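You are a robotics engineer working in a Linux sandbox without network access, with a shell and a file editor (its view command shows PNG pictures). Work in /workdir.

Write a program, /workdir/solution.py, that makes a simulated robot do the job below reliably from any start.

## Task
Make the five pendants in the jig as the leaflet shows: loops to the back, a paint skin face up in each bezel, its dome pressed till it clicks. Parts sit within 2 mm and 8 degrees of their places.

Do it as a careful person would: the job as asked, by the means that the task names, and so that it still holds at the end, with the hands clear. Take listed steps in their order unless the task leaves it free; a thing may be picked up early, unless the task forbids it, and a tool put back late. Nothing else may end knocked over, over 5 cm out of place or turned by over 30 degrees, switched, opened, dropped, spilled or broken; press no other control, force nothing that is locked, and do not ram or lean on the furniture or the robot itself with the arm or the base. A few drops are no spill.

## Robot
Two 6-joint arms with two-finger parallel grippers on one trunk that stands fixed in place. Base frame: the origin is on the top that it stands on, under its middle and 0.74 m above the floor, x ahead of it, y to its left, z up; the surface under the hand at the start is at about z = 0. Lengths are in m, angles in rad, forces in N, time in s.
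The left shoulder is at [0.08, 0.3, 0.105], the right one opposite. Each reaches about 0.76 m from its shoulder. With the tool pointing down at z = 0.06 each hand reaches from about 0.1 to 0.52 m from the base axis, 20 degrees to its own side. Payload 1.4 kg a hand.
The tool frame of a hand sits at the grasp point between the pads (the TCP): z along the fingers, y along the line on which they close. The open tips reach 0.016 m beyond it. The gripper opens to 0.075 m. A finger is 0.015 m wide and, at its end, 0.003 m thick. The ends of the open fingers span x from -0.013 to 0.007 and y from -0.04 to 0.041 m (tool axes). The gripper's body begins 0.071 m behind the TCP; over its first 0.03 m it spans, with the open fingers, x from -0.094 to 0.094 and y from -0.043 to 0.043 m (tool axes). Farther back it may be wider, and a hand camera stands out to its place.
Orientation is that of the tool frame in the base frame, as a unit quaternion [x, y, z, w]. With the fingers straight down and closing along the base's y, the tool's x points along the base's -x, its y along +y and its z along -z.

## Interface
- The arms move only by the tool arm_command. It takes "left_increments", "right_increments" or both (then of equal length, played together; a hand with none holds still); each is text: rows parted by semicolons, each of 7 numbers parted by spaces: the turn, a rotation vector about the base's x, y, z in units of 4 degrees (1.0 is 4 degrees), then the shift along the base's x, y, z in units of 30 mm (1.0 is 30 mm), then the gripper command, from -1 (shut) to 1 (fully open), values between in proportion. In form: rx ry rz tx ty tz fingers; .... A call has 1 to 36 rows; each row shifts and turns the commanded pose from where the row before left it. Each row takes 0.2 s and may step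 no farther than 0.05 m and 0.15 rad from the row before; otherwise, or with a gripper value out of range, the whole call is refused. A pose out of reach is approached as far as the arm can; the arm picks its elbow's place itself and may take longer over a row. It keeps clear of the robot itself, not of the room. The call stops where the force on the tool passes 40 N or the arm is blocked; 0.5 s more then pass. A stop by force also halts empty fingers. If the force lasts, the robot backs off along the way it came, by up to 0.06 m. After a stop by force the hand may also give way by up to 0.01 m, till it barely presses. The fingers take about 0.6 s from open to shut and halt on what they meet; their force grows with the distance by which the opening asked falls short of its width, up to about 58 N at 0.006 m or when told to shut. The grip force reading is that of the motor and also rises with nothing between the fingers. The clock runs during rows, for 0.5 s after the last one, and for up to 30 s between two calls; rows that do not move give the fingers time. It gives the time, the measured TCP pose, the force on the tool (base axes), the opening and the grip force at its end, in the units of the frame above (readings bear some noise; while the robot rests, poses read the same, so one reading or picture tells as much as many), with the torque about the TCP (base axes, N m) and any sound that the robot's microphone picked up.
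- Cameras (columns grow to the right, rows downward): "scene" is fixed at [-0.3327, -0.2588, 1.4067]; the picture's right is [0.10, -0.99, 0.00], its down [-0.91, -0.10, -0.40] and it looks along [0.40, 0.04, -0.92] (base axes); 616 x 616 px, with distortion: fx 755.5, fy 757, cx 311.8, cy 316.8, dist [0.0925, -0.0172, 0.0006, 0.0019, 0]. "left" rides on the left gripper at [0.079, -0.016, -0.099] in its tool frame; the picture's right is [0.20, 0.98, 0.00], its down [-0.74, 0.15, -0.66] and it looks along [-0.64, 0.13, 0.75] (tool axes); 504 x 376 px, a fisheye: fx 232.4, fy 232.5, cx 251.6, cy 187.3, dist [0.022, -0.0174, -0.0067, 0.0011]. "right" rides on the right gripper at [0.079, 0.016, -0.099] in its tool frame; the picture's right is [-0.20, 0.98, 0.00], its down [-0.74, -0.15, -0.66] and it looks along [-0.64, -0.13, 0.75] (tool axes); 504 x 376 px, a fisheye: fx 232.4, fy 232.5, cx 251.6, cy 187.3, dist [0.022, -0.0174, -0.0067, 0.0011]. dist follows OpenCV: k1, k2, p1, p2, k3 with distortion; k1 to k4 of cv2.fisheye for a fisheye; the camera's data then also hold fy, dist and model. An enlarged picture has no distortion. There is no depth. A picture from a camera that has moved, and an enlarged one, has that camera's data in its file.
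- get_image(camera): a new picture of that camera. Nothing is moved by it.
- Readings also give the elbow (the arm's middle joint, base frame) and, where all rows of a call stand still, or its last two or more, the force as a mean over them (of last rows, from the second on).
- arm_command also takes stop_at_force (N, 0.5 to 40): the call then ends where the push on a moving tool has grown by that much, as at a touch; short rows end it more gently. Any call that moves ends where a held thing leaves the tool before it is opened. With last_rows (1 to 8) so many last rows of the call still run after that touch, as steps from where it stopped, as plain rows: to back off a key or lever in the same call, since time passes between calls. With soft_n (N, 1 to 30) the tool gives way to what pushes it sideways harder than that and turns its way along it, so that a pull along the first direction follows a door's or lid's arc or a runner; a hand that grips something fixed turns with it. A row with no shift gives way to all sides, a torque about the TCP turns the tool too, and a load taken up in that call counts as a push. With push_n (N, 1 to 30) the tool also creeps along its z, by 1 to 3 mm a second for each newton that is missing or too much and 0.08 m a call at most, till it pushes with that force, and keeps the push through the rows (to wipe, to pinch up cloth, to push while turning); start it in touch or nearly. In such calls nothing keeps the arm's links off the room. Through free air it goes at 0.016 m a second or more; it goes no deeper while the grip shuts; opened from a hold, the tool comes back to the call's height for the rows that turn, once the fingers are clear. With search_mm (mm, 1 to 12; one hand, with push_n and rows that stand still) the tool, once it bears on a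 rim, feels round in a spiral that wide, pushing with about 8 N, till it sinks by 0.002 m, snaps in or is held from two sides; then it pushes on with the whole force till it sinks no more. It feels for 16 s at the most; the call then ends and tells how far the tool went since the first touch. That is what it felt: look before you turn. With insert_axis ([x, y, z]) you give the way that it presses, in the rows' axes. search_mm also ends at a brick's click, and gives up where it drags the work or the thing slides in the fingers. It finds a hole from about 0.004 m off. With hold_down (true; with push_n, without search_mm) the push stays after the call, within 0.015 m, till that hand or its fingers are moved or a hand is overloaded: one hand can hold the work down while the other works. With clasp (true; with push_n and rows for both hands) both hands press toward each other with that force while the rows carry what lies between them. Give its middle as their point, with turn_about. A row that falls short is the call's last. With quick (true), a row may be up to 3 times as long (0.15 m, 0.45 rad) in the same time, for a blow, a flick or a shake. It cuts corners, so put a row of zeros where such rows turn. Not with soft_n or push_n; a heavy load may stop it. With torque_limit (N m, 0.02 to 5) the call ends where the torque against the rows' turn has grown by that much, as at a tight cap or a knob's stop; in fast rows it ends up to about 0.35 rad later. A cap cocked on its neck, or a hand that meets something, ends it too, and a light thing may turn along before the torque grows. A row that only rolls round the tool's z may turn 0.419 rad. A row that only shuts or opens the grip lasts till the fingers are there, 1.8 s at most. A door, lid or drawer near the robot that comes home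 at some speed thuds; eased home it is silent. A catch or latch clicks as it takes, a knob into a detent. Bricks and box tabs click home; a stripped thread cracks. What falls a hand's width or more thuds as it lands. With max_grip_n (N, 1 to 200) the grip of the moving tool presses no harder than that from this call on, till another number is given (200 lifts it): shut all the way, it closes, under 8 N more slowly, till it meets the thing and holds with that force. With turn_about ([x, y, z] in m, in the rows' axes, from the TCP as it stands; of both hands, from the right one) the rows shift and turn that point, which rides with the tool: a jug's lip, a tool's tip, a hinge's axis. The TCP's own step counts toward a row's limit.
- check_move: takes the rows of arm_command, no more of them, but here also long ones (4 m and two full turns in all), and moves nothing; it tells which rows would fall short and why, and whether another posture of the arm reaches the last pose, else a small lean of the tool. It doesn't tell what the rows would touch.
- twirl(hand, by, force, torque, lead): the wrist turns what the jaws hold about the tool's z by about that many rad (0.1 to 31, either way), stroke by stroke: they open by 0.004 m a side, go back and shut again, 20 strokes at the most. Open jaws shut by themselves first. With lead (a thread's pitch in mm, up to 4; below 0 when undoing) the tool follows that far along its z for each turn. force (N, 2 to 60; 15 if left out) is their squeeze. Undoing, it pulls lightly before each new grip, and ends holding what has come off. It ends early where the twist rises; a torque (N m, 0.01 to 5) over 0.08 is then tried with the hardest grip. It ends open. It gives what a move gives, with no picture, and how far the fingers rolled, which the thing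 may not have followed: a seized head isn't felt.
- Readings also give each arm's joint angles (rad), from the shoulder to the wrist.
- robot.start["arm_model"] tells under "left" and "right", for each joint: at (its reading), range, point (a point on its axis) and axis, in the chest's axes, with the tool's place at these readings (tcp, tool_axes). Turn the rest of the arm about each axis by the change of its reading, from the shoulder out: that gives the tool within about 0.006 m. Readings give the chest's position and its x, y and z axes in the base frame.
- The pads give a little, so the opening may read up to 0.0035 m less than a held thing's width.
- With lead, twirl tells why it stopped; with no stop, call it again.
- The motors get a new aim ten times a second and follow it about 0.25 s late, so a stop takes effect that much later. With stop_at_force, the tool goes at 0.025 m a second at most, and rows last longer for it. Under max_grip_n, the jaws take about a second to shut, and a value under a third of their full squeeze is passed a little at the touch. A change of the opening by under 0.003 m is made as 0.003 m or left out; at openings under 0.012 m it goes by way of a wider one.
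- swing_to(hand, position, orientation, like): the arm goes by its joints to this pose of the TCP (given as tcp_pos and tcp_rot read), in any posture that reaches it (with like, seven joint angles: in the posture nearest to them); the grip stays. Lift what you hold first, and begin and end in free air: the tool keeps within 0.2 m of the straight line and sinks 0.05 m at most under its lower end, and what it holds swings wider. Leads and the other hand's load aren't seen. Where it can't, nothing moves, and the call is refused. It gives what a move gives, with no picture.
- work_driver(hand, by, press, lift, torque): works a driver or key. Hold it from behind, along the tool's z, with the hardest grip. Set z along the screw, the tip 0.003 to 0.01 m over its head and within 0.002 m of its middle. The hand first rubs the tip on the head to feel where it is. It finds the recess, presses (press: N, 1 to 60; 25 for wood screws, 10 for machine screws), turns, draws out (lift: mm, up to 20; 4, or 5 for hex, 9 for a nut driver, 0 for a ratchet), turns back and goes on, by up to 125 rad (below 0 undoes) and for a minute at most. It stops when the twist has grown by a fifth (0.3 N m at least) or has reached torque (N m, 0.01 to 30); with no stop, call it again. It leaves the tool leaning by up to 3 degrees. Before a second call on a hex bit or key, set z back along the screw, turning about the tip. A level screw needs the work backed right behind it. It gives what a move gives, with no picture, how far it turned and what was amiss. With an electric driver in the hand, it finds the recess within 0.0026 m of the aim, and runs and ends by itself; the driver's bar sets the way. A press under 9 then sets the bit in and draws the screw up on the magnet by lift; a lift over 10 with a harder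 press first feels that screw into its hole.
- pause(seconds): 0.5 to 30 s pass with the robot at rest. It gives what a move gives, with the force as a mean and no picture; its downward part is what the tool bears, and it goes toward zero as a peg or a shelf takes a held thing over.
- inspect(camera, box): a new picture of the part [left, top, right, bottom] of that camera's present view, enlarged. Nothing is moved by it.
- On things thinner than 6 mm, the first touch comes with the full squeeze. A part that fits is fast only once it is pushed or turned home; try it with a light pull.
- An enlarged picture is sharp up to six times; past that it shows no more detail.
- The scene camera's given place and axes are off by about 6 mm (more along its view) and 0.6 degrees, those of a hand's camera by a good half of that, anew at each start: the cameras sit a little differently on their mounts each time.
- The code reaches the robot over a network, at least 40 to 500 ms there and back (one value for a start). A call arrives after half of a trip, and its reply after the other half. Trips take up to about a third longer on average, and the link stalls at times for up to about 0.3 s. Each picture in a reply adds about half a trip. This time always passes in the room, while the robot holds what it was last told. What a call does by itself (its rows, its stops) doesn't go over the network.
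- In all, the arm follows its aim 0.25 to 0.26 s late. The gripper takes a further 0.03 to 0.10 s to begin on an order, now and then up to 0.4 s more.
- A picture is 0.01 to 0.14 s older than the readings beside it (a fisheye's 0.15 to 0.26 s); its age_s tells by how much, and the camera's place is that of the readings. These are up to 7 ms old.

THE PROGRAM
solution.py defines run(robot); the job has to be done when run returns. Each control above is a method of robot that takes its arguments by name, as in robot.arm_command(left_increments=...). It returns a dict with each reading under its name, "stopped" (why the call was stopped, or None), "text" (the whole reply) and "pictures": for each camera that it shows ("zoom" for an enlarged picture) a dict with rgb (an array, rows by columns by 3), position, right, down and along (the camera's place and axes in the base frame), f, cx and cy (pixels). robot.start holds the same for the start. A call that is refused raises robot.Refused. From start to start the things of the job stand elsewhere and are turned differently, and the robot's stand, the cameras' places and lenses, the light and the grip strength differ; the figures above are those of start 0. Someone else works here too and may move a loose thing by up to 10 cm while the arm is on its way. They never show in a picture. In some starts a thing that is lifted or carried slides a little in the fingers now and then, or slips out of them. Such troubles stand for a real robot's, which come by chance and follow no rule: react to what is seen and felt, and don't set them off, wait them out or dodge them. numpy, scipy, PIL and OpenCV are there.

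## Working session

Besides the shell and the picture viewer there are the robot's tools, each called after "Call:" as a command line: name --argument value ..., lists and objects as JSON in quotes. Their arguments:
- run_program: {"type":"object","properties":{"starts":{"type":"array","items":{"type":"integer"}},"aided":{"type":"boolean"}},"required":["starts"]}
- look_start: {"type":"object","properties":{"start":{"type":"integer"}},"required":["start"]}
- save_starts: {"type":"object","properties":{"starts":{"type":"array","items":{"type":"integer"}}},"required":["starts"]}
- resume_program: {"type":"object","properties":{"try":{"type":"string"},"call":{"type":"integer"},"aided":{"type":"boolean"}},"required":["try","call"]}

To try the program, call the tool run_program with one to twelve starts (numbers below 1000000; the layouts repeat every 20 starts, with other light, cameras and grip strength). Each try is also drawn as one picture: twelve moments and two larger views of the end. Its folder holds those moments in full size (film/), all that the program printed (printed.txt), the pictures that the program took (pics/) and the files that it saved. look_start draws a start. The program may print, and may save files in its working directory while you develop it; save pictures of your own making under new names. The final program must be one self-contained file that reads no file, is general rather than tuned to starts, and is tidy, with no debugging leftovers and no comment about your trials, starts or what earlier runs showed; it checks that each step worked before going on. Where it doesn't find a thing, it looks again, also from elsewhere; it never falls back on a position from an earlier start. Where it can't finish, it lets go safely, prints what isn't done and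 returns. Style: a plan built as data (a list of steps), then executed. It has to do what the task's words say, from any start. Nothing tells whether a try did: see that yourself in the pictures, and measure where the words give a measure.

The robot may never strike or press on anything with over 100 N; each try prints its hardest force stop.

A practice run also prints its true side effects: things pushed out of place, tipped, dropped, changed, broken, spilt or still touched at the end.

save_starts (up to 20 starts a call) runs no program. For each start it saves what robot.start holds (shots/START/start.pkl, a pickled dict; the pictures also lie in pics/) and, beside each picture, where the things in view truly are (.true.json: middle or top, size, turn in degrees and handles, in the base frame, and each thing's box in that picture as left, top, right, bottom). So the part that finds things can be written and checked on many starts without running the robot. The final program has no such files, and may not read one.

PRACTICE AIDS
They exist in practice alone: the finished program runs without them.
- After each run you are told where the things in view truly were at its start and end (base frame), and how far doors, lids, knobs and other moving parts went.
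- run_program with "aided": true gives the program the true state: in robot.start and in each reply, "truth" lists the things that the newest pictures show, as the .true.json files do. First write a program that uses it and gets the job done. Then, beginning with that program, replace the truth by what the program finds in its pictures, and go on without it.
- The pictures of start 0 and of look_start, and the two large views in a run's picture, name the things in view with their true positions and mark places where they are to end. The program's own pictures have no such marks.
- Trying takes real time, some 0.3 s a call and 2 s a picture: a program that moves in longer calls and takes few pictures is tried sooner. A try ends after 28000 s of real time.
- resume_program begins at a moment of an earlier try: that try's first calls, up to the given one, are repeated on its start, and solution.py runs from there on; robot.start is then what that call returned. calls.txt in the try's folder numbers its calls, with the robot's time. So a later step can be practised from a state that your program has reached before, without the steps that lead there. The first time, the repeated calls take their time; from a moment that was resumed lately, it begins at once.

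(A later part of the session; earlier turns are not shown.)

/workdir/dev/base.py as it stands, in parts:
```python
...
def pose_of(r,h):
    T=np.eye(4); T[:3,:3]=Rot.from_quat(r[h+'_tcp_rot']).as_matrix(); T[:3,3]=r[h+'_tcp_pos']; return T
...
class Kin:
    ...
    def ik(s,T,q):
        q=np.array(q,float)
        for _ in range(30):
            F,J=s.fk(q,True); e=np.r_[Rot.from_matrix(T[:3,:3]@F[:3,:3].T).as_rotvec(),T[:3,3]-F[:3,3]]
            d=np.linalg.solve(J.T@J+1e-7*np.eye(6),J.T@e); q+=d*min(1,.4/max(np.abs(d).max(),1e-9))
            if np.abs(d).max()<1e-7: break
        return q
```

```bash
cd /workdir && cat dev/base.py && cat dev/cal1.py && cat dev/cal2.py | head -120 && cat dev/cal3.py && cat dev/show.py
```

```text
import pickle, time, numpy as np, cv2
from scipy.spatial.transform import Rotation as Rot
LOG=[]
def pose_of(r,h):
    T=np.eye(4); T[:3,:3]=Rot.from_quat(r[h+'_tcp_rot']).as_matrix(); T[:3,3]=r[h+'_tcp_pos']; return T
def down(x,y,z,yaw=0,pitch=0,roll=0):
    T=np.eye(4); T[:3,:3]=(Rot.from_euler('z',yaw,degrees=True)*Rot.from_euler('y',pitch,degrees=True)*Rot.from_euler('x',roll,degrees=True)).as_matrix()@np.diag([-1.,1,-1]); T[:3,3]=x,y,z; return T
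class Arm:
    def __init__(s,robot,h):
        s.robot=robot; s.h=h; s.cmd=pose_of(robot.start,h); s.g=1; s.r=robot.start
    def rows(s,poses,g=None,tag='',**k):
        if g is not None: s.g=g
        rows=[]; c=s.cmd
        for T in poses:
            rv=Rot.from_matrix(T[:3,:3]@c[:3,:3].T).as_rotvec()/np.radians(4); d=(T[:3,3]-c[:3,3])/.03
            rows.append(' '.join('%.5f'%v for v in [*rv,*d,s.g])); c=T
        r=s.robot.arm_command(**{s.h+'_increments':'; '.join(rows)},**k)
        s.cmd=c; s.r=r; LOG.append(dict(kind='move',tag=tag,hand=s.h,cmd=c,r=r,g=s.g))
        if r['stopped']: print('STOP',tag,r['stopped'])
        return r
    def line(s,A,B,step=.03,turn=.12):
        rv=Rot.from_matrix(B[:3,:3]@A[:3,:3].T).as_rotvec(); d=B[:3,3]-A[:3,3]
        n=max(1,int(np.ceil(max(np.linalg.norm(d)/step,np.linalg.norm(rv)/turn)))); out=[]
        for i in range(1,n+1):
            T=np.eye(4); T[:3,:3]=Rot.from_rotvec(rv*i/n).as_matrix()@A[:3,:3]; T[:3,3]=A[:3,3]+d*i/n; out.append(T)
        return out
    def go(s,T,g=None,hold=2,step=.03,tag='',**k):
        return s.rows(s.line(s.cmd,T,step)+[T]*hold,g,tag,**k)
    def pic(s,box=None,tag='',cam=None):
        cam=cam or s.h
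        r=s.robot.get_image(camera=cam) if box is None else s.robot.inspect(camera=cam,box=[int(b) for b in box])
        p=list(r['pictures'].values())[0]
        LOG.append(dict(kind='pic',tag=tag,hand=s.h,cam=cam,cmd=s.cmd,pic=p,r=s.r,truth=r.get('truth'))); return p
def save(): pickle.dump(LOG,open('log.pkl','wb'))
class Kin:
    J=[0,1,3,4,5,6]
    def __init__(s,start,h):
        m=start['arm_model'][h]; C=np.array(start['chest position'])
        s.at=np.array(m['at'])[s.J]; s.pt=np.array(m['point'])[s.J]+C; s.ax=np.array(m['axis'])[s.J]; s.ax/=np.linalg.norm(s.ax,axis=1)[:,None]
        s.T0=np.eye(4); s.T0[:3,:3]=Rot.from_matrix(np.array(m['tool_axes']).T).as_matrix(); s.T0[:3,3]=np.array(m['tcp'])+C
        s.range=np.array(m['range'])[s.J]
    def fk(s,q,jac=False):
        T=np.eye(4); A=[];P=[]
        for a,p,d in zip(s.ax,s.pt,q-s.at):
            A.append(T[:3,:3]@a); P.append(T[:3,:3]@p+T[:3,3])
            M=np.eye(4); M[:3,:3]=cv2.Rodrigues(a*d)[0]; M[:3,3]=p-M[:3,:3]@p; T=T@M
        T=T@s.T0
        if not jac: return T
        A=np.array(A); return T,np.r_[A.T,np.cross(A,T[:3,3]-np.array(P)).T]
    def ik(s,T,q):
        q=np.array(q,float)
        for _ in range(30):
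            F,J=s.fk(q,True); e=np.r_[Rot.from_matrix(T[:3,:3]@F[:3,:3].T).as_rotvec(),T[:3,3]-F[:3,3]]
            d=np.linalg.solve(J.T@J+1e-7*np.eye(6),J.T@e); q+=d*min(1,.4/max(np.abs(d).max(),1e-9))
            if np.abs(d).max()<1e-7: break
        return q
import sys; sys.path.insert(0,'dev')
exec(open('src/a_head.py').read()); exec(open('src/c_vision.py').read())
import pickle
from scipy.optimize import least_squares
from show import sheet
def outline(a,b,r,step=1.2*MM):
    n=max(4,int(np.pi/2*r/step)); P=[];N=[]
    for k,(sx,sy) in enumerate(((1,1),(-1,1),(-1,-1),(1,-1))):
        t=(k+(np.arange(n)+.5)/n)*np.pi/2; u=np.c_[np.cos(t),np.sin(t)]; P+=list([sx*a,sy*b]+r*u); N+=list(u)
        e=np.array([np.cos((k+1)*np.pi/2),np.sin((k+1)*np.pi/2)]); l=a if k%2==0 else b; m=int(2*l/step); d=np.array([-e[1],e[0]])
        for f in (np.arange(m)+.5)/m*2-1: P.append(e*((b if k%2==0 else a)+r)+d*l*f); N.append(e)
    return np.array(P),np.array(N)
class Ring:
    def __init__(s,a,b,r,z,sign=0,step=1.2*MM):
        P,N=outline(a,b,r,step); s.P=np.c_[P,np.full(len(P),z)]; s.N=np.c_[N,np.zeros(len(P))]; s.sign=sign; s.level=z; s.radius=np.hypot(a,b)+r
    def edges(s,eye): return s.P,np.cross([0,0,1],s.N),s.N,np.full(len(s.P),s.sign)
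class Board:
    level=.006; radius=.155
    def __init__(s,h=.006): s.h=h; s.r=Ring(.134,.069,.001,0,1,4*MM)
    def edges(s,eye):
        P=s.r.P.copy(); P[:,2]=np.where(((eye-P)*s.r.N).sum(1)>0,0,s.h); return P,np.cross([0,0,1],s.r.N),s.r.N,np.ones(len(P))
def draw(p,items,k=1):
    im=cv2.resize(p.rgb.astype(np.uint8),None,fx=k,fy=k,interpolation=cv2.INTER_CUBIC)
    for m,T in items:
        for u in seen_edges(p,m,T)[1]: cv2.circle(im,tuple(((u+.5)*k).astype(int).tolist()),0 if k==1 else 1,(0,255,255),-1)
    return im
if __name__=='__main__':
  L=[e for e in pickle.load(open('runs/005_start5/log.pkl','rb')) if e['kind']=='pic' and ('bezel' in e['tag'] or 'skin' in e['tag'] or 'dome' in e['tag'])]
  B={'b':pose(.222,.097,0,-65*DEG),'d':pose(.258,-.461,0,-112*DEG)}
  truth=eval(open('runs/003_start5/printed.txt').readline()); ims=[]; out=[]
  for a,z in zip(L[::2],L[1::2]):
    t=truth[int(re.search(r'\d+',a['tag'])[0])]; b=B['b' if t['centre'][1]>-.2 else 'd']
    p=Picture(a['pic']); (sc,T),=match(p,Board(),b,.03,np.arange(-8,8.1,2)*DEG,.003)
    f=fit(p,Board(),b,spread(4,4,20,10),.012,T); d=untwist(inv(b)@f.pose)
    print(a['tag'],a['hand'],'%.2f %.2f'%(sc,f.support),(d[:3]/DEG).round(1),(d[3:]/MM).round(1))
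    ims.append((a['tag'],draw(p,[(Board(),f.pose)])))
    pz=Picture(z['pic']); pz.camera=b@inv(f.pose)@pz.camera; out.append((t,pz))
  pickle.dump([(t,p.__dict__) for t,p in out],open('dev/partviews.pkl','wb'))
  sheet(ims[:8],'dev/a.png',4,.7)
from cal1 import *
V=[]
for t,d in pickle.load(open('dev/partviews.pkl','rb')):
    p=Picture.__new__(Picture); p.__dict__=d; V.append((t,p))
def core(n,c=12.2): return {'round':(0,0),'oval':(0,6*MM),'square':(c*MM,c*MM)}[n.split()[0]]
def lsq(p,make,T,x0,free,reaches=(8,4,2)):
    x=np.r_[0,0,0,x0].astype(float)
    for reach in reaches:
        P=T@pose(x[0]*MM,x[1]*MM,0,x[2]*DEG); m=make(x[3:]); eye=apply(inv(P),p.camera[:3,3])
        pts,al,ou,sg=m.edges(eye); uv=p.project(apply(P,pts)); tg=unit(p.project(apply(P,pts+1e-4*al))-uv); n=np.c_[-tg[:,1],tg[:,0]]
        n*=np.sign(((p.project(apply(P,pts+1e-4*ou))-uv)*n).sum(1))[:,None]
        o,s=edge_steps(p,uv,n,sg,reach); u=uv+o[:,:1]*n; ok=(s[:,0]>1)&p.shows(uv)
        def res(x): return np.r_[((p.project(apply(T@pose(x[0]*MM,x[1]*MM,0,x[2]*DEG),make(x[3:]).edges(eye)[0]))-u)*n).sum(1)[ok],(x[3:]-x0)/np.array(free),x[2]*.01]
        r=least_squares(res,x,loss='cauchy',f_scale=.5); x=r.x
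    return x,np.median(np.abs(r.fun)),T@pose(x[0]*MM,x[1]*MM,0,x[2]*DEG)
def outl(a,b,r,n=10,m=8):
    P=[];N=[]
    for k,(sx,sy) in enumerate(((1,1),(-1,1),(-1,-1),(1,-1))):
        t=(k+(np.arange(n)+.5)/n)*np.pi/2; u=np.c_[np.cos(t),np.sin(t)]; P+=list([sx*a,sy*b]+r*u); N+=list(u)
        e=np.array([np.cos((k+1)*np.pi/2),np.sin((k+1)*np.pi/2)]); l=a if k%2==0 else b; d=np.array([-e[1],e[0]])
        if l!=0:
          for f in (np.arange(m)+.5)/m*2-1: P.append(e*((b if k%2==0 else a)+r)+d*l*f); N.append(e)
    return np.array(P),np.array(N)
class Stack:
    level=.005; radius=.03
    def __init__(s,a,b,rings,sign=0):
        s.C,N=outl(a,b,0,16); s.N=np.c_[N,0*N[:,0]]; s.sign=sign
        s.P=np.array([np.c_[s.C+r*N,np.full(len(N),z)] for r,z in rings])
    def edges(s,eye):
        d=s.P-eye; k=np.argmax((d*s.N).sum(2)/-d[...,2],0); return s.P[k,np.arange(len(k))],np.cross([0,0,1],s.N),s.N,np.full(len(k),s.sign)
if __name__=='__main__':
  ims=[]
  for t,p in V:
    n=t['name']; a,b=core(n); T=pose(*t['centre'][:2],.015,(t['yaw']+0)*DEG); hw=t['size'][0]/2
    if 'bezel' in n: T=T@pose(y=-.004)
    sq='square' in n; ov='oval' in n
    if 'dome' in n:
        if sq: make=lambda x:Stack(x[1]*MM,x[1]*MM,[((x[0]-x[1])*MM,0),((x[0]-x[1])*MM,x[2]*MM),((x[0]-x[1]-x[3])*MM,12*MM)],-1); x0=[16.5,12.2,8,3]; free=[1,1,2,2]
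        else: make=lambda x:Stack(0,x[1]*MM*ov,[(x[0]*MM,0)]+[(x[0]*MM*np.cos(u),(x[2]+(12-x[2])*np.sin(u))*MM) for u in np.linspace(0,1.2,12)],-1); x0=[hw/MM,6,6]; free=[1,1,3]
    else:
        z=.009 if 'bezel' in n else .003
        make=lambda x:Stack(x[1]*MM*sq,x[1]*MM*(sq or ov),[((x[0]-x[1]*sq)*MM,z)],-1 if 'bezel' in n else 0); x0=[hw/MM,12.2 if sq else 6]; free=[1,1]
    (sc,T),=match(p,make(x0),T,.006,np.arange(-4,4.1,2)*DEG,.0005)
    x,e,T=lsq(p,make,T,np.array(x0,float),free); print(n,'%.2f'%sc,x[3:].round(2),'%.2f'%e,(T[:2,3]/MM-np.array(t['centre'][:2])/MM).round(1),round(yaw_of(T)/DEG-t['yaw'],1))
    if 'bezel' in n:
        for z in (7,7.5,8):
          class Loop(Ring): pass
          mk=lambda x:Stack(0,0,[(x[0]*MM,z*MM)],-1); (sc,T2),=match(p,mk([4.3]),T@pose(y=t['size'][1]/2+0.0005),.003,[0],.0003)
          x,e,T2=lsq(p,mk,T2,np.array([4.3]),[1],(4,2)); print('    loop',z,x[3:].round(2),((inv(T)@T2)[:2,3]/MM-[0,t['size'][1]/2/MM-4]).round(2))
    if 'dome' in n: ims.append((n,draw(p,[(make(x[3:]),T)])))
  sheet(ims[:3]+ims[3:4],'dev/a.png',2)
from cal1 import *
from base import pose_of
HAND=frame([[0,-1,0],[-1,0,0],[0,0,-1]],[.0015,0,.0152])
def nominal(h):
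    s=1 if h=='left' else -1
    return inv(HAND)@frame([[.2033*s,.9791,0],[-.7387,.153*s,-.6565],[-.6426,.134*s,.7544]],[.079,-.0165*s,-.099])
sets=[]
for run,h,tag in (('006_start5','left','leftfing'),('007_start14','left','leftfing'),('007_start14','right','rightfing'),('005_start5','right','fing')):
    L=pickle.load(open(f'runs/{run}/log.pkl','rb'))
    sets.append((h,[(Picture(e['pic']),e['r'][h+'_width']) for e in L if e['kind']=='pic' and e['tag'].startswith(tag) and e['r'][h+'_width']>.015]))
class Fing:
    def __init__(s,V,w):
        A=np.array([0,-5.35,0]);B=np.array([0,V[0],V[1]]);C=np.array([0,V[2],20]);E=np.array([0.9,-5.35,0]);F=np.array([V[3],V[4],-.3]);G=np.array([V[5],V[6],0.3]);D=np.array([V[7],V[8],12])
        P=[];T=[];O=[]
        for side in (1,-1):
            m=np.array([side,1,1]); sh=np.array([w/2/MM*side,0,0])
            for a,b,fs,o in ((A,B,np.linspace(.1,.9,8),(-1,0,-1)),(B,C,np.linspace(.1,.9,8),(-1,1,0)),(G,D,np.linspace(.1,.9,12),(1,0,0)),(A,E,(.3,.7),(0,-1,-1)),(F-[.3,0,0],F+[.3,0,0],(0,.5,1),(0,-1,-1))):
                for f in fs: P.append((a+(b-a)*f)*m+sh); T.append(unit(b-a)*m); O.append(np.array(o)*m*[1,.01,.01] if o[0] else np.array(o)*m)
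        s.P=np.array(P)*MM; s.T=np.array(T); s.O=np.array(O,float)
    def edges(s,eye): return s.P,s.T,s.O,np.ones(len(s.P))
if __name__=='__main__':
  V=np.array([5.35,0,12,1.8,-5.5,3.0,-5.3,6.5,-5.3]); cams=[]
  for h,P in sets:
    C=nominal(h); p,w=P[2]; p.camera=C; best=None
    for dx in (-3,0,3):
      for dy in (-4,0,4):
        f=fit(p,Fing(V,w),np.eye(4),spread(.2,.2,4,4),.004,pose(dx*MM,dy*MM)); 
        if best is None or f.support>best.support: best=f
    cams.append(inv(best.pose)@C); print(h,best.support,(best.pose[:3,3]/MM).round(1))
  x=np.r_[V,np.zeros(6*len(sets))]
  def cam(x,i): return twist(x[9+6*i:15+6*i]*[.01,.01,.01,MM,MM,MM])@cams[i]
  for reach in (10,5,3,2):
    obs=[]
    for i,(h,P) in enumerate(sets):
      for p,w in P:
        p.camera=cam(x,i); m=Fing(x[:9],w); pts,al,ou,sg=m.edges(0); uv=p.project(pts); tg=unit(p.project(pts+1e-4*al)-uv); n=np.c_[-tg[:,1],tg[:,0]]
        n*=np.sign(((p.project(pts+1e-4*ou)-uv)*n).sum(1))[:,None]; o,s=edge_steps(p,uv,n,sg,reach); obs.append((i,p,w,uv+o[:,:1]*n,n,(s[:,0]>4)&p.shows(uv)))
    def res(x):
        out=[]
        for i,p,w,u,n,ok in obs:
            p.camera=cam(x,i); out.append(((p.project(Fing(x[:9],w).P)-u)*n).sum(1)[ok])
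        return np.r_[np.concatenate(out),np.ravel([untwist(inv(nominal(h))@cam(x,i))/[.003,.003,.003,.004,.004,.004] for i,(h,P) in enumerate(sets)]),(x[:9]-V)*.3]
    r=least_squares(res,x,loss='soft_l1',f_scale=.3,max_nfev=10); x=r.x; print(x[:9].round(2),np.median(np.abs(r.fun)).round(2),np.percentile(np.abs(r.fun),90).round(2))
  for i,(h,P) in enumerate(sets):
      d=untwist(cam(x,i)@inv(nominal(h))); print(h,(d[:3]/DEG).round(2),((cam(x,i)-nominal(h))[:3,3]/MM).round(2))
      for p,w in P:
          p.camera=cam(x,i); f=fit(p,Fing(x[:9],w),np.eye(4),spread(0,0,3,3),.001); print('   ',w,round(f.support,2),(f.pose[:3,3]/MM).round(2))
  ims=[]
  for i in (0,2):
      p,w=sets[i][1][2]; p.camera=cam(x,i); ims.append(('',draw(p,[(Fing(x[:9],w),np.eye(4))],2)[250:750,100:900]))
  sheet(ims,'dev/a.png',1)
import sys,pickle,re,cv2,numpy as np
def sheet(ims,out,cols,scale=1):
    ims=[(t,cv2.resize(i,None,fx=scale,fy=scale,interpolation=cv2.INTER_AREA) if scale!=1 else i) for t,i in ims]
    h=max(i.shape[0] for _,i in ims); w=max(i.shape[1] for _,i in ims); rows=(len(ims)+cols-1)//cols
    M=np.zeros((rows*h,cols*w,3),np.uint8)
    for k,(t,i) in enumerate(ims):
        i=np.ascontiguousarray(i).copy(); cv2.putText(i,t,(4,14),0,.5,(255,0,0),1)
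        M[k//cols*h:k//cols*h+i.shape[0],k%cols*w:k%cols*w+i.shape[1]]=i
    cv2.imwrite(out,M[...,::-1])
if __name__=='__main__':
    L=pickle.load(open(sys.argv[1]+'/log.pkl','rb'))
    ims=[(e['tag'],e['pic']['rgb']) for e in L if e['kind']=='pic' and re.search(sys.argv[2],e['tag'])]
    sheet(ims,sys.argv[5] if len(sys.argv)>5 else 'dev/a.png',int(sys.argv[3]),float(sys.argv[4]))
```

View /workdir/start0/pics/000_scene.png

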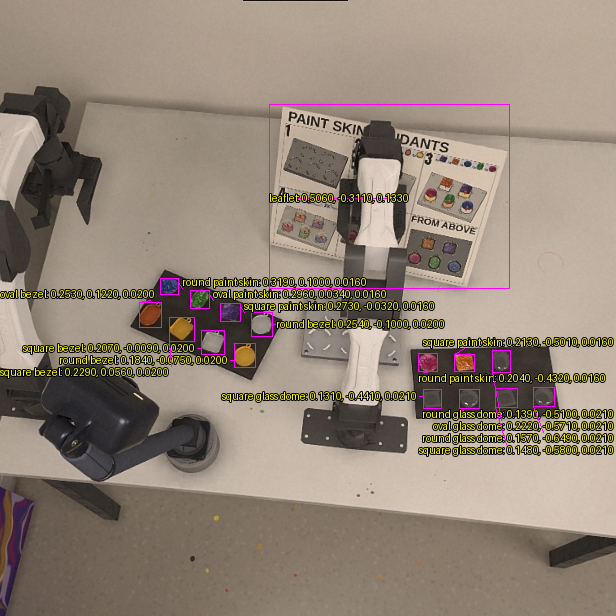

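```bash
cd /workdir && python3 - <<'E'
import pickle
L=pickle.load(open('runs/005_start5/log.pkl','rb'))
print([(e['tag']) for e in L if e['kind']=='pic'])
s=pickle.load(open('shots/0/start.pkl','rb'))
print(s.keys()); print(s['arm_model']['right']); print(s['text'][:1500])
E
cat dev/hyst.py | head -40; cat dev/e2.py; ls runs/003_start5/pics; python3 dev/show.py runs/005_start5 'jig|fing' 4 0.6
```

```text
['jig0', 'jigz0', 'jig1', 'jigz1', 'jig2', 'jigz2', 'jig3', 'jigz3', 'jig4', 'jigz4', 'jig5', 'jigz5', 'jig6', 'jigz6', 'jig7', 'jigz7', 'jig8', 'jigz8', 'jig9', 'jigz9', 'fing1', 'fing0.5', 'fing0', 'fing-0.5', 'fing-1', 'round bezel0', 'round bezel0z', 'round paint skin1', 'round paint skin1z', 'oval bezel2', 'oval bezel2z', 'oval paint skin3', 'oval paint skin3z', 'round bezel4', 'round bezel4z', 'round paint skin5', 'round paint skin5z', 'square bezel6', 'square bezel6z', 'square paint skin7', 'square paint skin7z', 'square bezel8', 'square bezel8z', 'square paint skin9', 'square paint skin9z', 'round glass dome10', 'round glass dome10z', 'oval glass dome11', 'oval glass dome11z', 'round glass dome12', 'round glass dome12z', 'square glass dome13', 'square glass dome13z', 'square glass dome14', 'square glass dome14z']
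dict_keys(['stopped', 'text', 'time_s', 'left_tcp_pos', 'left_tcp_rot', 'left_contact_force', 'left_torque', 'left_width', 'left_grasp_force', 'left_joint angles', 'left_elbow', 'right_tcp_pos', 'right_tcp_rot', 'right_contact_force', 'right_torque', 'right_width', 'right_grasp_force', 'right_joint angles', 'right_elbow', 'chest position', 'chest axes', 'pictures', 'arm_model'])
{'at': [0.00716, 0.45867, 0.0, 1.2535, 1.44932, 1.56434, 0.011], 'range': [[-2.58309, 3.01942], [-1.53589, 2.05949], [0.0, 0.0], [0.03491, 3.05433], [-1.53589, 1.53589], [0.03491, 3.10669], [-2.05949, 2.05949]], 'point': [[0.06, -0.3, -0.0409], [0.08, -0.2998, 0.0], [0.08, -0.2998, 0.0], [0.1969, -0.299, 0.2367], [0.4479, -0.2972, 0.2616], [0.4859, -0.297, 0.1869], [0.4457, -0.297, 0.1523]], 'axis': [[0.0, 0.0, 1.0], [-0.0071, 1.0, 0.0], [0.0, 0.0, 0.0], [-0.0071, 1.0, 0.0], [-0.0071, 1.0, 0.0], [-0.9998, -0.0071, 0.0198], [-0.0199, 0.0064, -0.9998]], 'slides': [False, False, False, False, False, False, False], 'tcp': [0.3991, -0.296, 0.0222], 'tool_axes': [[-0.9998, 0.0039, 0.0199], [0.0041, 1.0, 0.0063], [-0.0199, 0.0064, -0.9998]]}
time_s: 0.0
left_tcp_pos: [0.3981, 0.2952, 0.1245]
left_tcp_rot: [-0.001, 1.0, -0.004, -0.006]
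left_contact_force: [-0.3, 0.0, 0.4]
left_torque: [-0.01, 0.03, -0.01]
left_width: 0.0751
left_grasp_force: 0.0
left_joint angles: [0.009, 0.445, 0.0, 1.283, 1.426, 1.564, 0.01]
left_elbow: [0.1939, 0.2989, 0.3431]
right_tcp_pos: [0.3992, -0.296, 0.1272]
right_tcp_rot: [0.002, 1.0, 0.004, -0.01]
right_contact_force: [0.5, 0.2, 1.0]
right_torque: [0.01, 0.03, 0.01]
right_width: 0.0751
right_grasp_force: 0.1
right_joint angles: [0.007, 0.459, 0.0, 1.253, 1.449, 1.564, 0.01]
right_elbow: [0.1969, -0.299, 0.342]
chest position: [0.0001, 0.0001, 0.1051]
chest axes: [[1.0, 0.0, 0.0], [0.0, 1.0, 0.0], [0.0, 0.0, 1.0]]
import sys; sys.path.insert(0,'dev')
from geo import *
from base import Kin,pose_of
def jigmodel():
    X=[];N=[];S=[]
    def add(p,n,z,s): X.append([p[0],p[1],z]);N.append([n[0],n[1],0]);S.append(s)
    for (cx,cy,a,b,R,t0,t1) in [(-35,30,12.3,12.3,12.2,0,90),(35,30,12.3,12.3,12.2,0,90),(-66,-34,0,0,25.93,24,66),(66,-34,0,0,25.93,24,66),(0,-34,.6,6.8,22,23,67)]:
        t=np.radians(np.linspace(t0,t1,4)); u=np.c_[np.cos(t),np.sin(t)]
        for m in ((1,1),(1,-1),(-1,1),(-1,-1)):
            m=np.array(m); c=np.array([cx,cy])+m*[a,b]
            for k in range(3):
                n=u[k]+u[k+1]; n=n/np.linalg.norm(n)*m
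                for f in (.25,.5,.75): add(c+R*(u[k]*(1-f)+u[k+1]*f)*m,n,4.85,-1)
            for k,sg in ((0,-1),(3,1)):
                for f in (1,2): add(c+(R-f)*u[k]*m,sg*np.array([-u[k][1],u[k][0]])*m,4.85,-1)
    for c in [(-35,53.62),(35,53.62),(-66,-8.85),(66,-8.85),(0,-5.7)]:
        for t in np.arange(16)*np.pi/8:
            u=np.array([np.cos(t),np.sin(t)]); add(c+5.16*u,u,0,1); add(c+4.22*u,u,0,-1)
    return np.array(X)/1000,np.array(N,float),np.array(S)
def fit(pic,T,reaches=(5,3,1.5)):
    X,N,S=jigmodel(); g=pic['rgb'].astype(np.float32).mean(2)
    for reach in reaches:
        uv=proj(pic,T,X); tt=proj(pic,T,X+1e-4*np.cross([0,0,1],N))-uv; n=np.c_[-tt[:,1],tt[:,0]]; n/=np.linalg.norm(n,axis=1)[:,None]
        n*=np.sign(((proj(pic,T,X+1e-4*N)-uv)*n).sum(1))[:,None]
        off,st=search(g,uv,n,reach,S); ok=(st>4)&(uv>8).all(1)&(uv<496).all(1); u=uv[ok]+off[ok,None]*n[ok]
        r=least_squares(lambda v:((proj(pic,T@vec2T(v/1000),X[ok])-u)*n[ok]).sum(1),np.zeros(6),loss='cauchy',f_scale=.3); T=T@vec2T(r.x/1000)
    return T,np.median(np.abs(r.fun))
if __name__=='__main__':
    L=pickle.load(open('runs/006_start5/log.pkl','rb')); K=Kin(L[0]['start'],'right')
    for e in L[-4:]: print(e['tag'],e['r']['right_tcp_pos'],e['r']['right_tcp_rot'],e['cmd'][:3,3],e['r']['right_joint angles'])
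    J=np.eye(4); J[:3,:3]=Rot.from_euler('z',-90.18,degrees=True).as_matrix(); J[:3,3]=.2707,-.1943,.010
    C=vec2T(np.r_[np.radians([-2,-1.1,0]),-.0113,-.002,.0018]); q0=None
    for e in L:
        if e['kind']=='pic' and e['tag']=='h':
            p=e['pic']; Wc=camT(p); T,m=fit(p,inv(Wc)@J@C); C=inv(J)@Wc@T
            qr=np.array(e['r']['right_joint angles'])[K.J]
            if q0 is None: Tc=inv(pose_of(e['r'],'right'))@Wc; Jw=Wc@T
            qc=K.ik(e['cmd'],qr); qm=K.ik(Wc@inv(Tc),qr); qt=K.ik(Jw@inv(T)@inv(Tc),qr)
            if q0 is None: q0=qc
            f=lambda v:' '.join('%5.1f'%x for x in v*1000)
def run(robot):
    R=Arm(robot,'right'); L=Arm(robot,'left'); K=Kin(robot.start,'right')
    LOG.append(dict(kind='start',start=robot.start))
    R.go(down(.27,-.19,.10)); R.go(down(.29,-.19,.06))
    q=K.ik(R.cmd,np.array(R.r['right_joint angles'])[K.J])
    sg=np.array([1,1,1,-1,1,1])
    for d in [.01,.02,.03]+list(np.arange(.028,-.0101,-.002))+list(np.arange(-.008,.0301,.002))+[0,.02,0,.015,.005,.015,0,.03,.012,.0]:
        R.rows([K.fk(q+sg*d)],tag='h'); R.pic([150,30,350,230],'h')
    for A,y in ((R,-.3),(L,.33)):
        A.go(down(A.cmd[0,3],A.cmd[1,3],.12)); A.go(down(.19 if A is R else .33,y,.12))
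        A.go(down(.19 if A is R else .33,y,.06))
        for g in (1,.6,.1,-.4,-1):
            A.go(A.cmd,g,hold=4); A.pic([175,110,335,270],A.h+'fing%g'%g)
            if g in (.1,-1): A.pic([205,125,295,215],A.h+'fingz%g'%g)
    R.go(down(.19,-.3,.15),0); R.go(down(.25,-.15,.25))
    s=robot.start['pictures']['scene']
    for k,T in enumerate((down(.25,-.1,.3,90,-70),down(.25,-.1,.3,90,-70)@np.array([[0,-1,0,0],[1,0,0,0],[0,0,1,0],[0,0,0,1.]]))):
        R.go(T); d=T[:3,3]-s['position']; u=s['f']*(d@s['right'])/(d@s['along'])+s['cx']; v=s['f']*(d@s['down'])/(d@s['along'])+s['cy']
        R.pic([u-52,v-52,u+52,v+52],'side%d'%k,'scene')
    save()
000_left.json
000_left.png
000_right.json
000_right.png
000_scene.json
000_scene.png
001_zoom.json
001_zoom.png
002_zoom.json
002_zoom.png
003_zoom.json
003_zoom.png
004_zoom.json
004_zoom.png
005_zoom.json
005_zoom.png
006_zoom.json
006_zoom.png
007_zoom.json
007_zoom.png
008_zoom.json
008_zoom.png
009_zoom.json
009_zoom.png
010_zoom.json
010_zoom.png
011_zoom.json
011_zoom.png
013_left.json
013_left.png
```

View /workdir/dev/a.png

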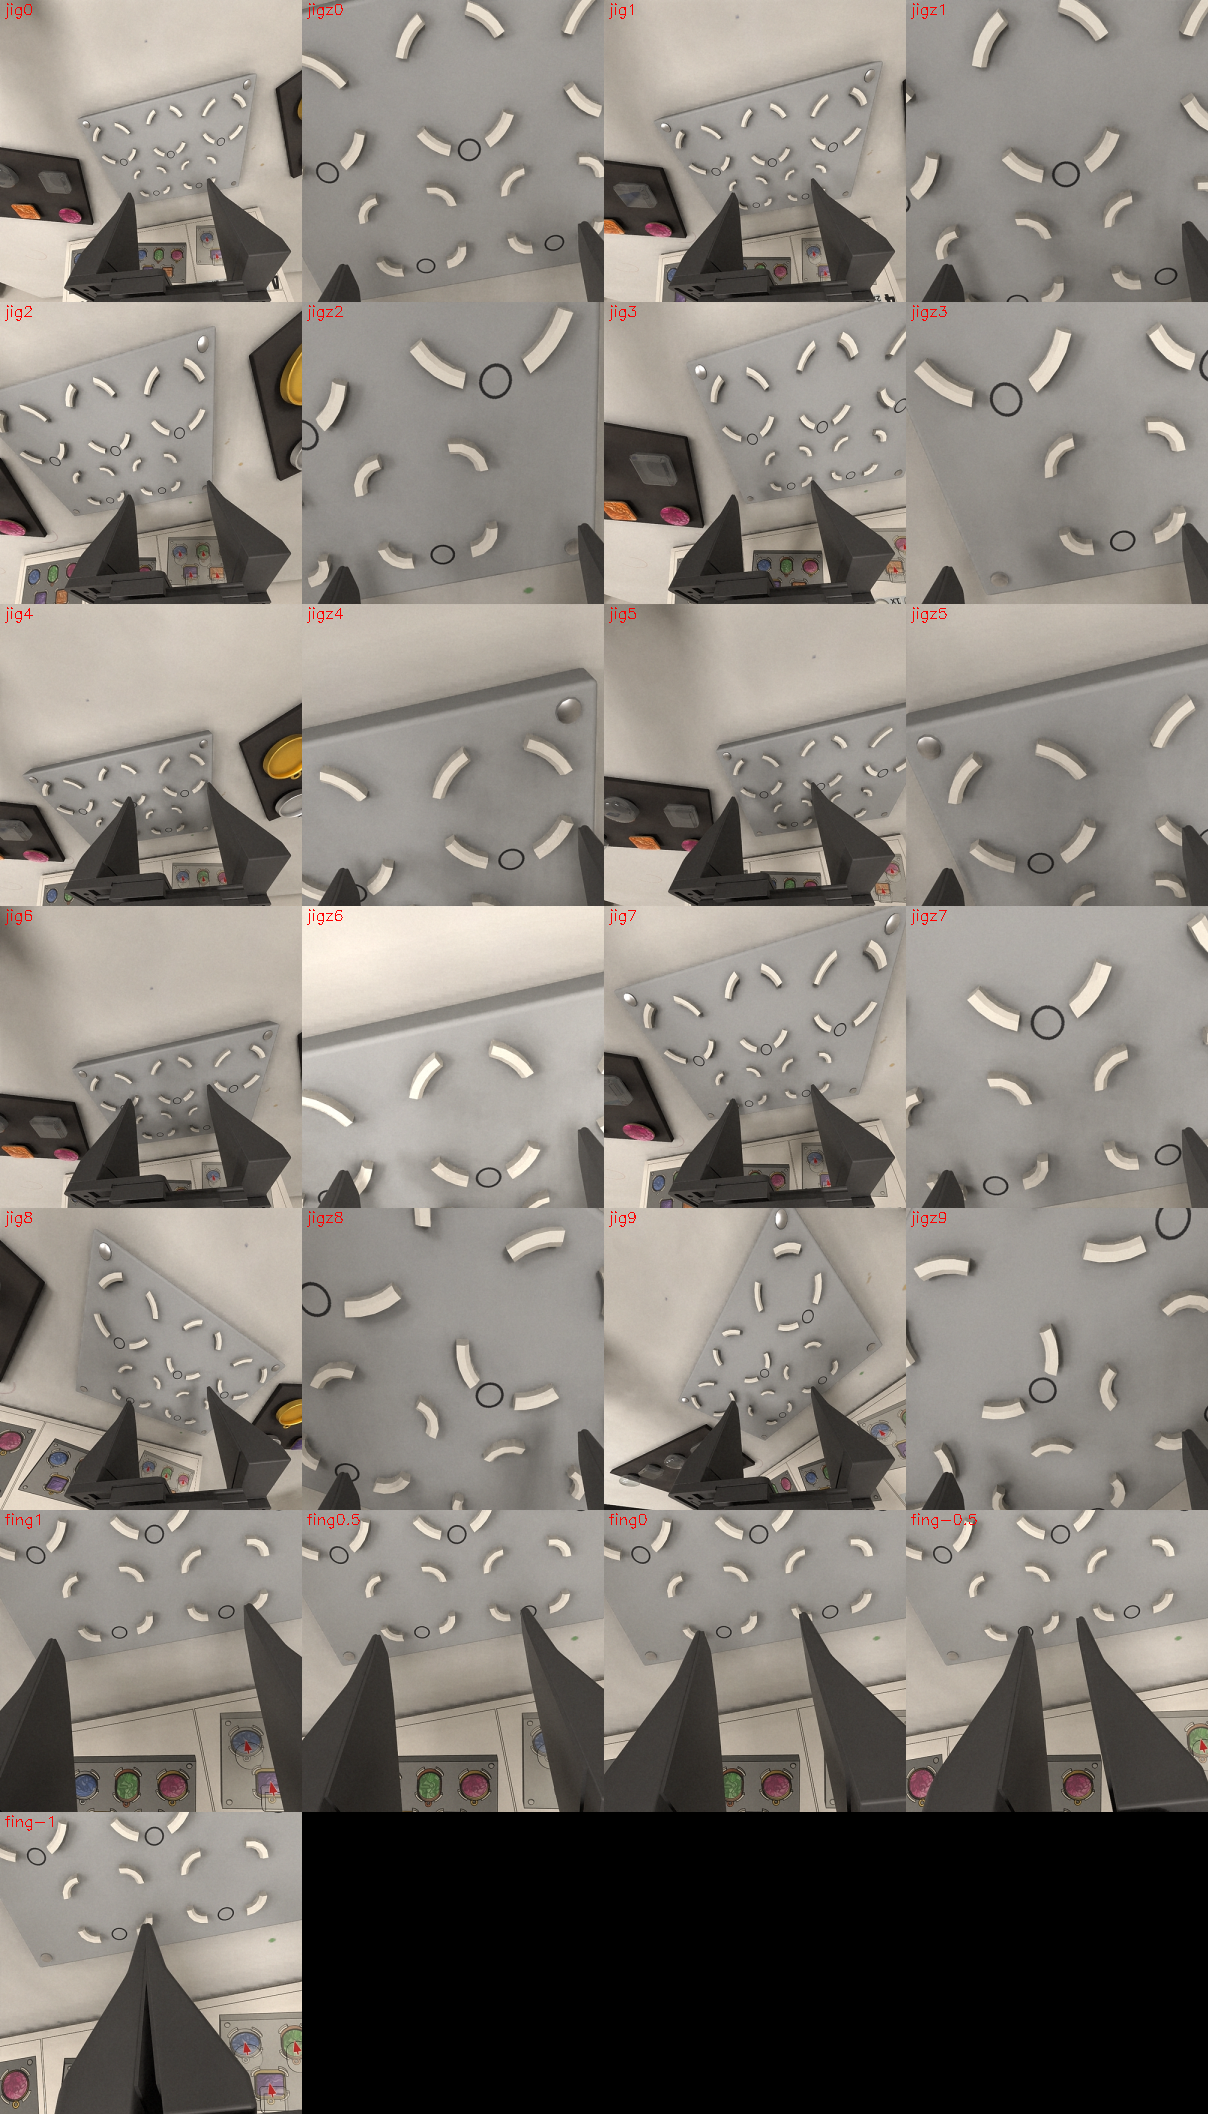

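```bash
cd /workdir && python3 dev/show.py runs/005_start5 'bezel0|skin1|bezel6|skin9|dome1[013]' 4 0.6; python3 - <<'E'
import json,glob,numpy as np
for s in range(20):
    t=json.load(open(glob.glob(f'shots/{s}/pics/*scene*.true.json')[0]))
    if s==0: print(str(t)[:600])
    break
E
```

```text
{'time_s': 0.0, 'things': [{'name': 'round bezel', 'centre': [0.184, -0.075, 0.02], 'size': [0.041, 0.049, 0.009], 'yaw': -101.0, 'tilt': 0, 'foot_top_z': [0.015, 0.024], 'box': [234, 343, 255, 367]}, {'name': 'round paint skin', 'centre': [0.204, -0.432, 0.016], 'size': [0.036, 0.036, 0.003], 'yaw': -93.0, 'tilt': 0, 'foot_top_z': [0.015, 0.018], 'box': [418, 353, 437, 371]}, {'name': 'oval bezel', 'centre': [0.253, 0.122, 0.02], 'size': [0.035, 0.055, 0.009], 'yaw': -115.0, 'tilt': 0, 'foot_top_z': [0.015, 0.024], 'box': [139, 302, 161, 327]}, {'name': 'oval paint skin', 'centre': [0.296, 0.
```

View /workdir/dev/a.png

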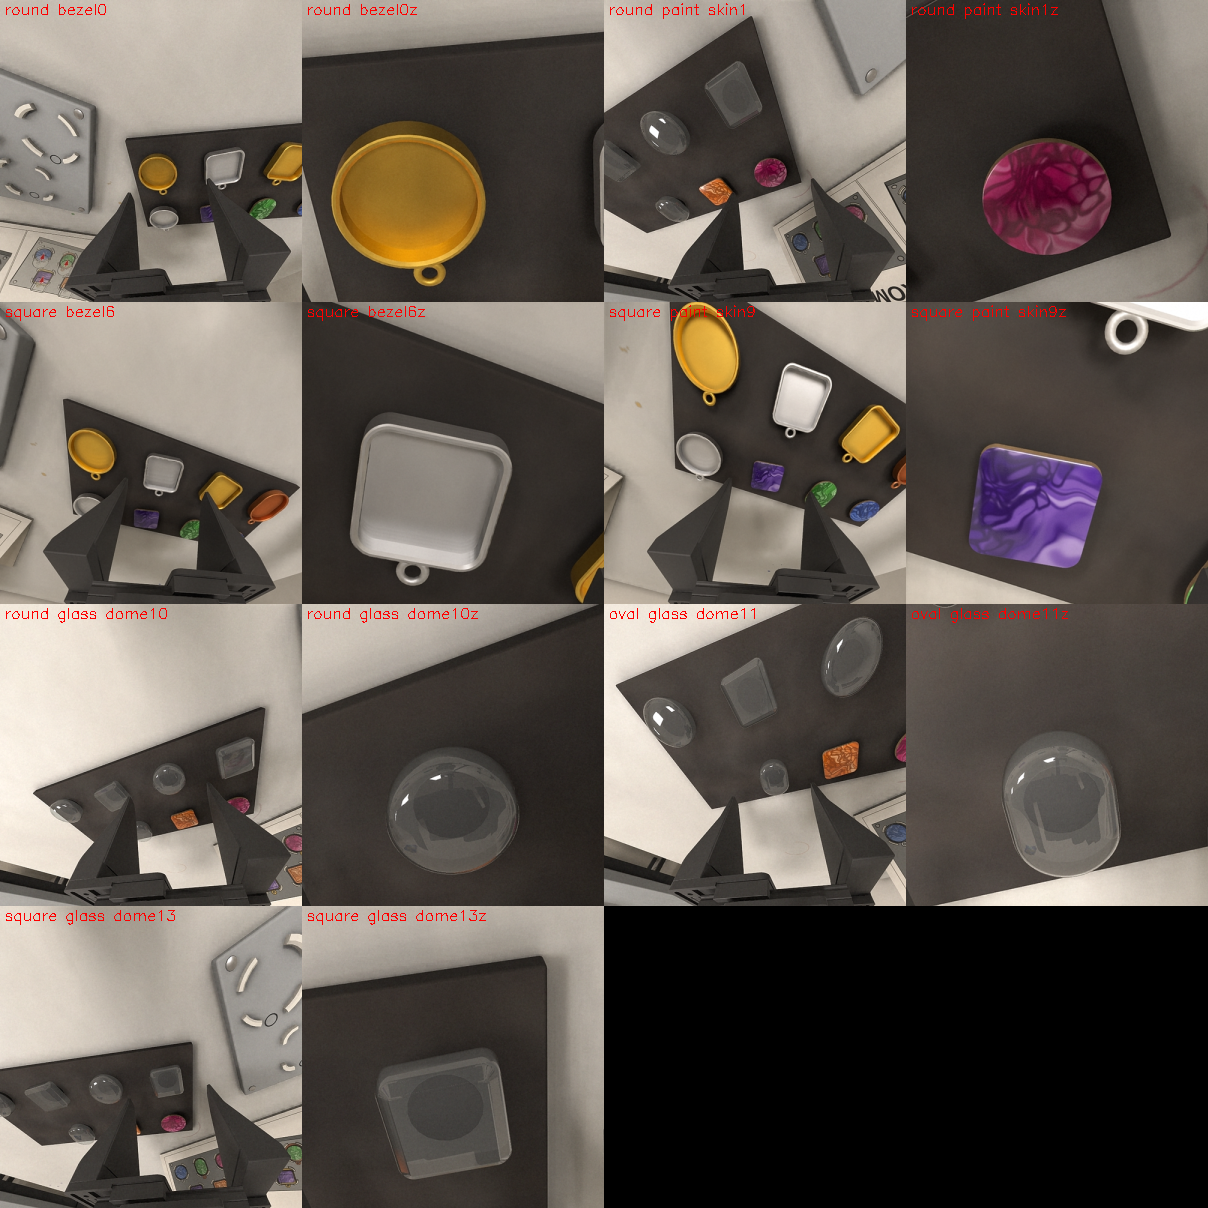

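View /workdir/dev/sheet2.png

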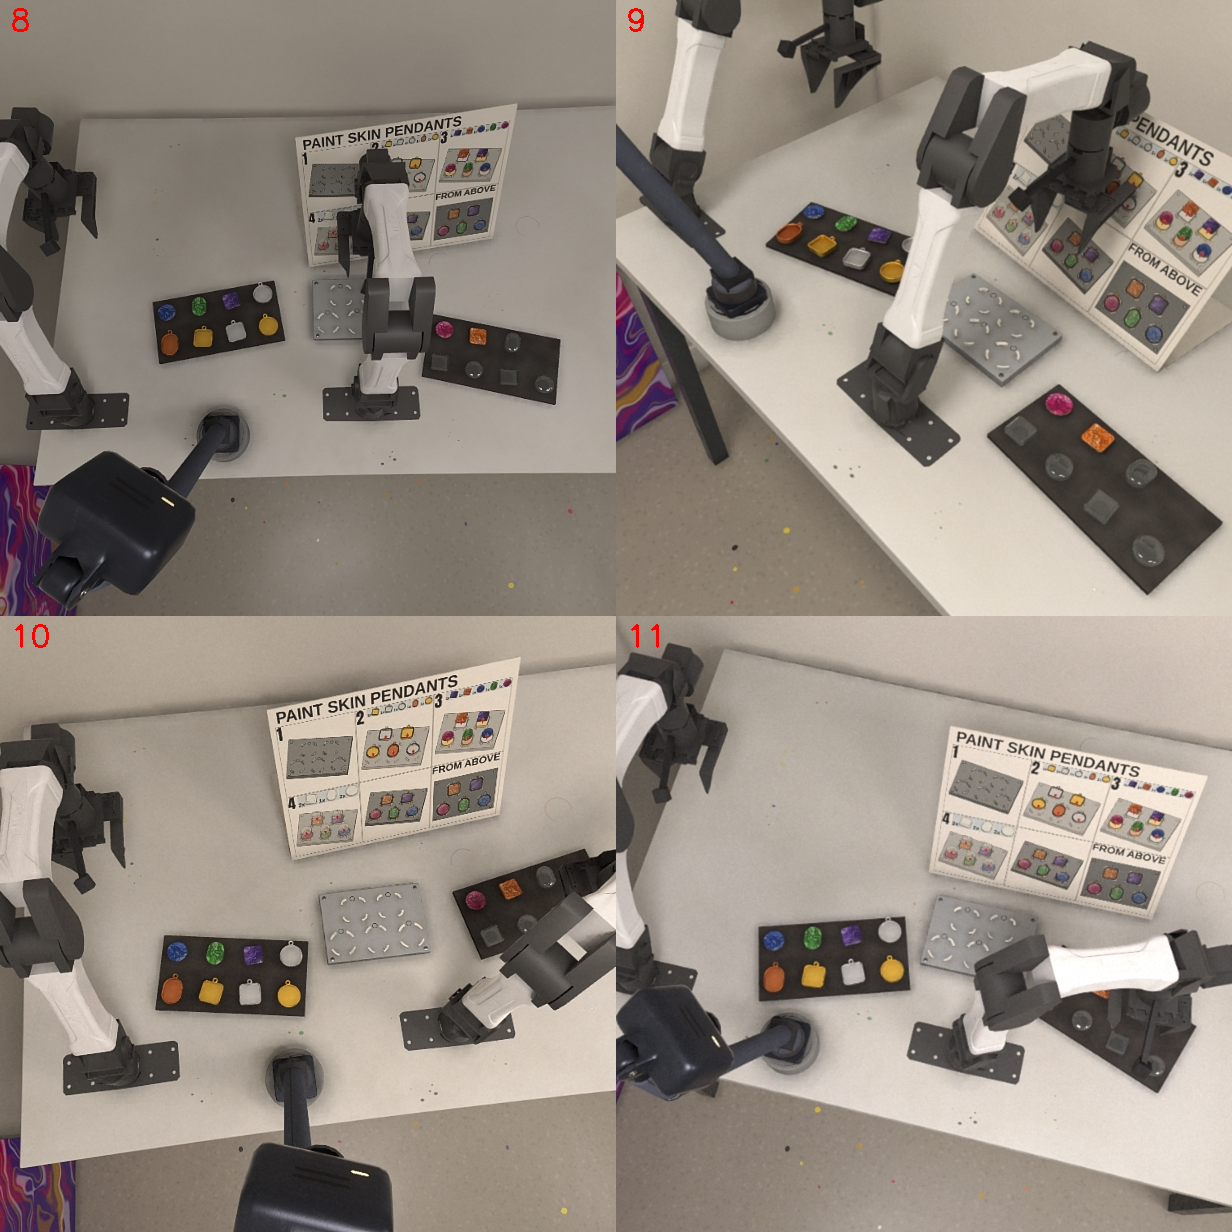

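```bash
cd /workdir && cat > dev/lay.py <<'E'
import json,glob,numpy as np,pickle
def things(s):
    out={}
    for f in glob.glob(f'shots/{s}/pics/*.true.json'):
        for t in json.load(open(f))['things']:
            out[(t['name'],tuple(t['centre']))]=t
    return list(out.values())
if __name__=='__main__':
  sizes=set()
  for s in range(20):
    T=things(s); row=[]
    for t in T:
        sizes.add((t['name'],tuple(t['size'])))
        if t['name']=='leaflet': lf=t; continue
        x,y,_=t['centre']; rr=np.hypot(x-.06,y+.3); rl=np.hypot(x-.06,y-.3)
        n=''.join(w[0] for w in t['name'].split()[::len(t['name'].split())-1])
        side=-.3 if rr<rl else .3
        if min(rr,rl)<.17: row.append('%s near r%.2f az%d yaw%d'%(n,min(rr,rl),np.degrees(np.arctan2(y-side,x-.06)),t['yaw']+90))
    ys=[t['centre'][1] for t in T if t['name']!='leaflet']
    st=pickle.load(open(f'shots/{s}/start.pkl','rb'))
    print(s,len(T),'leaf',lf['centre'][:2],lf['yaw'],'y %.2f..%.2f'%(min(ys),max(ys)),np.round(st['left_tcp_pos'],2),np.round(st['right_tcp_pos'],2),row)
  print(sorted(sizes))
E
python3 dev/lay.py; python3 - <<'E'
import sys,pickle,numpy as np; sys.path.insert(0,'/workdir/dev')
from base import *
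L=pickle.load(open('/workdir/runs/005_start5/log.pkl','rb')); st=[e for e in L if e['kind']=='start'][0]['start']
for e in L:
    if e['kind']=='move' and e['hand']=='right':
        K=Kin(st,'right'); q=np.array(e['r']['right_joint angles'])[K.J]; R=pose_of(e['r'],'right')
        print(e['cmd'][:3,3].round(3),((R-e['cmd'])[:3,3]*1000).round(1),((K.ik(e['cmd'],q)-K.ik(R,q))*1000).round(0),q.round(2))
E
```

```text
0 16 leaf [0.506, -0.311] -98.0 y -0.65..0.12 [0.4  0.3  0.12] [ 0.4  -0.3   0.13] ['sd near r0.16 az-63 yaw11']
1 16 leaf [0.502, -0.167] -90.0 y -0.61..0.09 [0.4  0.29 0.11] [ 0.4  -0.3   0.12] ['sd near r0.16 az-46 yaw-20']
2 16 leaf [0.515, 0.315] -96.0 y -0.14..0.63 [0.4  0.3  0.11] [ 0.4  -0.29  0.12] ['rb near r0.15 az45 yaw27', 'rd near r0.17 az70 yaw-12']
3 16 leaf [0.515, 0.315] -96.0 y -0.44..0.36 [0.4  0.29 0.11] [ 0.4  -0.3   0.12] ['ob near r0.15 az25 yaw-9', 'sb near r0.15 az-30 yaw4', 'sb near r0.13 az-2 yaw-15', 'rd near r0.14 az0 yaw-11', 'sd near r0.16 az26 yaw1', 'sd near r0.15 az-27 yaw5']
4 16 leaf [0.523, -0.254] -85.0 y -0.66..0.09 [0.4  0.3  0.11] [ 0.4  -0.3   0.12] []
5 16 leaf [0.523, -0.254] -85.0 y -0.55..0.21 [0.4  0.3  0.11] [ 0.2  -0.52  0.12] ['ob near r0.15 az-54 yaw19']
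6 16 leaf [0.501, -0.333] -85.0 y -0.63..0.13 [0.4  0.3  0.11] [ 0.4  -0.3   0.12] []
7 16 leaf [0.492, -0.397] -94.0 y -0.65..0.13 [0.4  0.3  0.11] [ 0.4  -0.3   0.12] []
8 16 leaf [0.492, -0.372] -82.0 y -0.65..0.13 [0.4  0.3  0.13] [ 0.31 -0.3   0.12] ['sd near r0.17 az-61 yaw-9']
9 16 leaf [0.5, -0.312] -96.0 y -0.66..0.13 [0.4  0.29 0.12] [ 0.4  -0.3   0.13] []
10 16 leaf [0.5, -0.312] -96.0 y -0.60..0.20 [0.4  0.29 0.11] [ 0.18 -0.53  0.12] ['ob near r0.16 az-38 yaw-16']
11 16 leaf [0.5, -0.312] -96.0 y -0.62..0.08 [0.4  0.3  0.12] [ 0.14 -0.56  0.12] []
12 16 leaf [0.507, -0.183] -96.0 y -0.67..0.14 [0.4  0.3  0.12] [ 0.39 -0.22  0.13] []
13 16 leaf [0.486, -0.341] -96.0 y -0.65..0.10 [0.4  0.29 0.1 ] [ 0.39 -0.22  0.12] []
14 16 leaf [0.507, -0.322] -93.0 y -0.66..0.13 [0.4  0.29 0.12] [ 0.4  -0.3   0.13] []
15 16 leaf [0.507, -0.322] -93.0 y -0.46..0.34 [0.39 0.3  0.11] [ 0.4  -0.3   0.12] ['ob near r0.13 az16 yaw-8', 'sb near r0.16 az-40 yaw5', 'sb near r0.13 az-14 yaw-14', 'rd near r0.12 az-7 yaw-17', 'sd near r0.14 az21 yaw-5', 'sd near r0.14 az-37 yaw-1', 'bb near r0.17 az-23 yaw-2']
16 16 leaf [0.507, -0.322] -93.0 y -0.64..0.13 [0.39 0.3  0.12] [ 0.09 -0.64  0.12] []
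17 16 leaf [0.517, -0.176] -95.0 y -0.48..0.30 [0.39 0.3  0.12] [ 0.4  -0.3   0.13] ['sd near r0.10 az16 yaw3', 'db near r0.15 az-30 yaw-1']
18 16 leaf [0.517, -0.176] -95.0 y -0.43..0.38 [0.4  0.3  0.11] [ 0.4  -0.3   0.12] ['rd near r0.15 az0 yaw-31', 'rd near r0.16 az-52 yaw-23', 'sd near r0.14 az-26 yaw-15']
19 16 leaf [0.516, -0.254] -99.0 y -0.67..0.14 [0.39 0.3  0.12] [ 0.39 -0.3   0.12] []
[('bezel board', (0.27, 0.14, 0.015)), ('dome board', (0.27, 0.14, 0.015)), ('leaflet', (0.42, 0.193, 0.265)), ('oval bezel', (0.035, 0.055, 0.009)), ('oval glass dome', (0.03, 0.042, 0.012)), ('oval paint skin', (0.03, 0.042, 0.003)), ('round bezel', (0.041, 0.049, 0.009)), ('round glass dome', (0.036, 0.036, 0.012)), ('round paint skin', (0.036, 0.036, 0.003)), ('square bezel', (0.038, 0.046, 0.009)), ('square glass dome', (0.033, 0.033, 0.012)), ('square paint skin', (0.033, 0.033, 0.003))]Traceback (most recent call last):
  File "<stdin>", line 3, in <module>
IndexError: list index out of range
```

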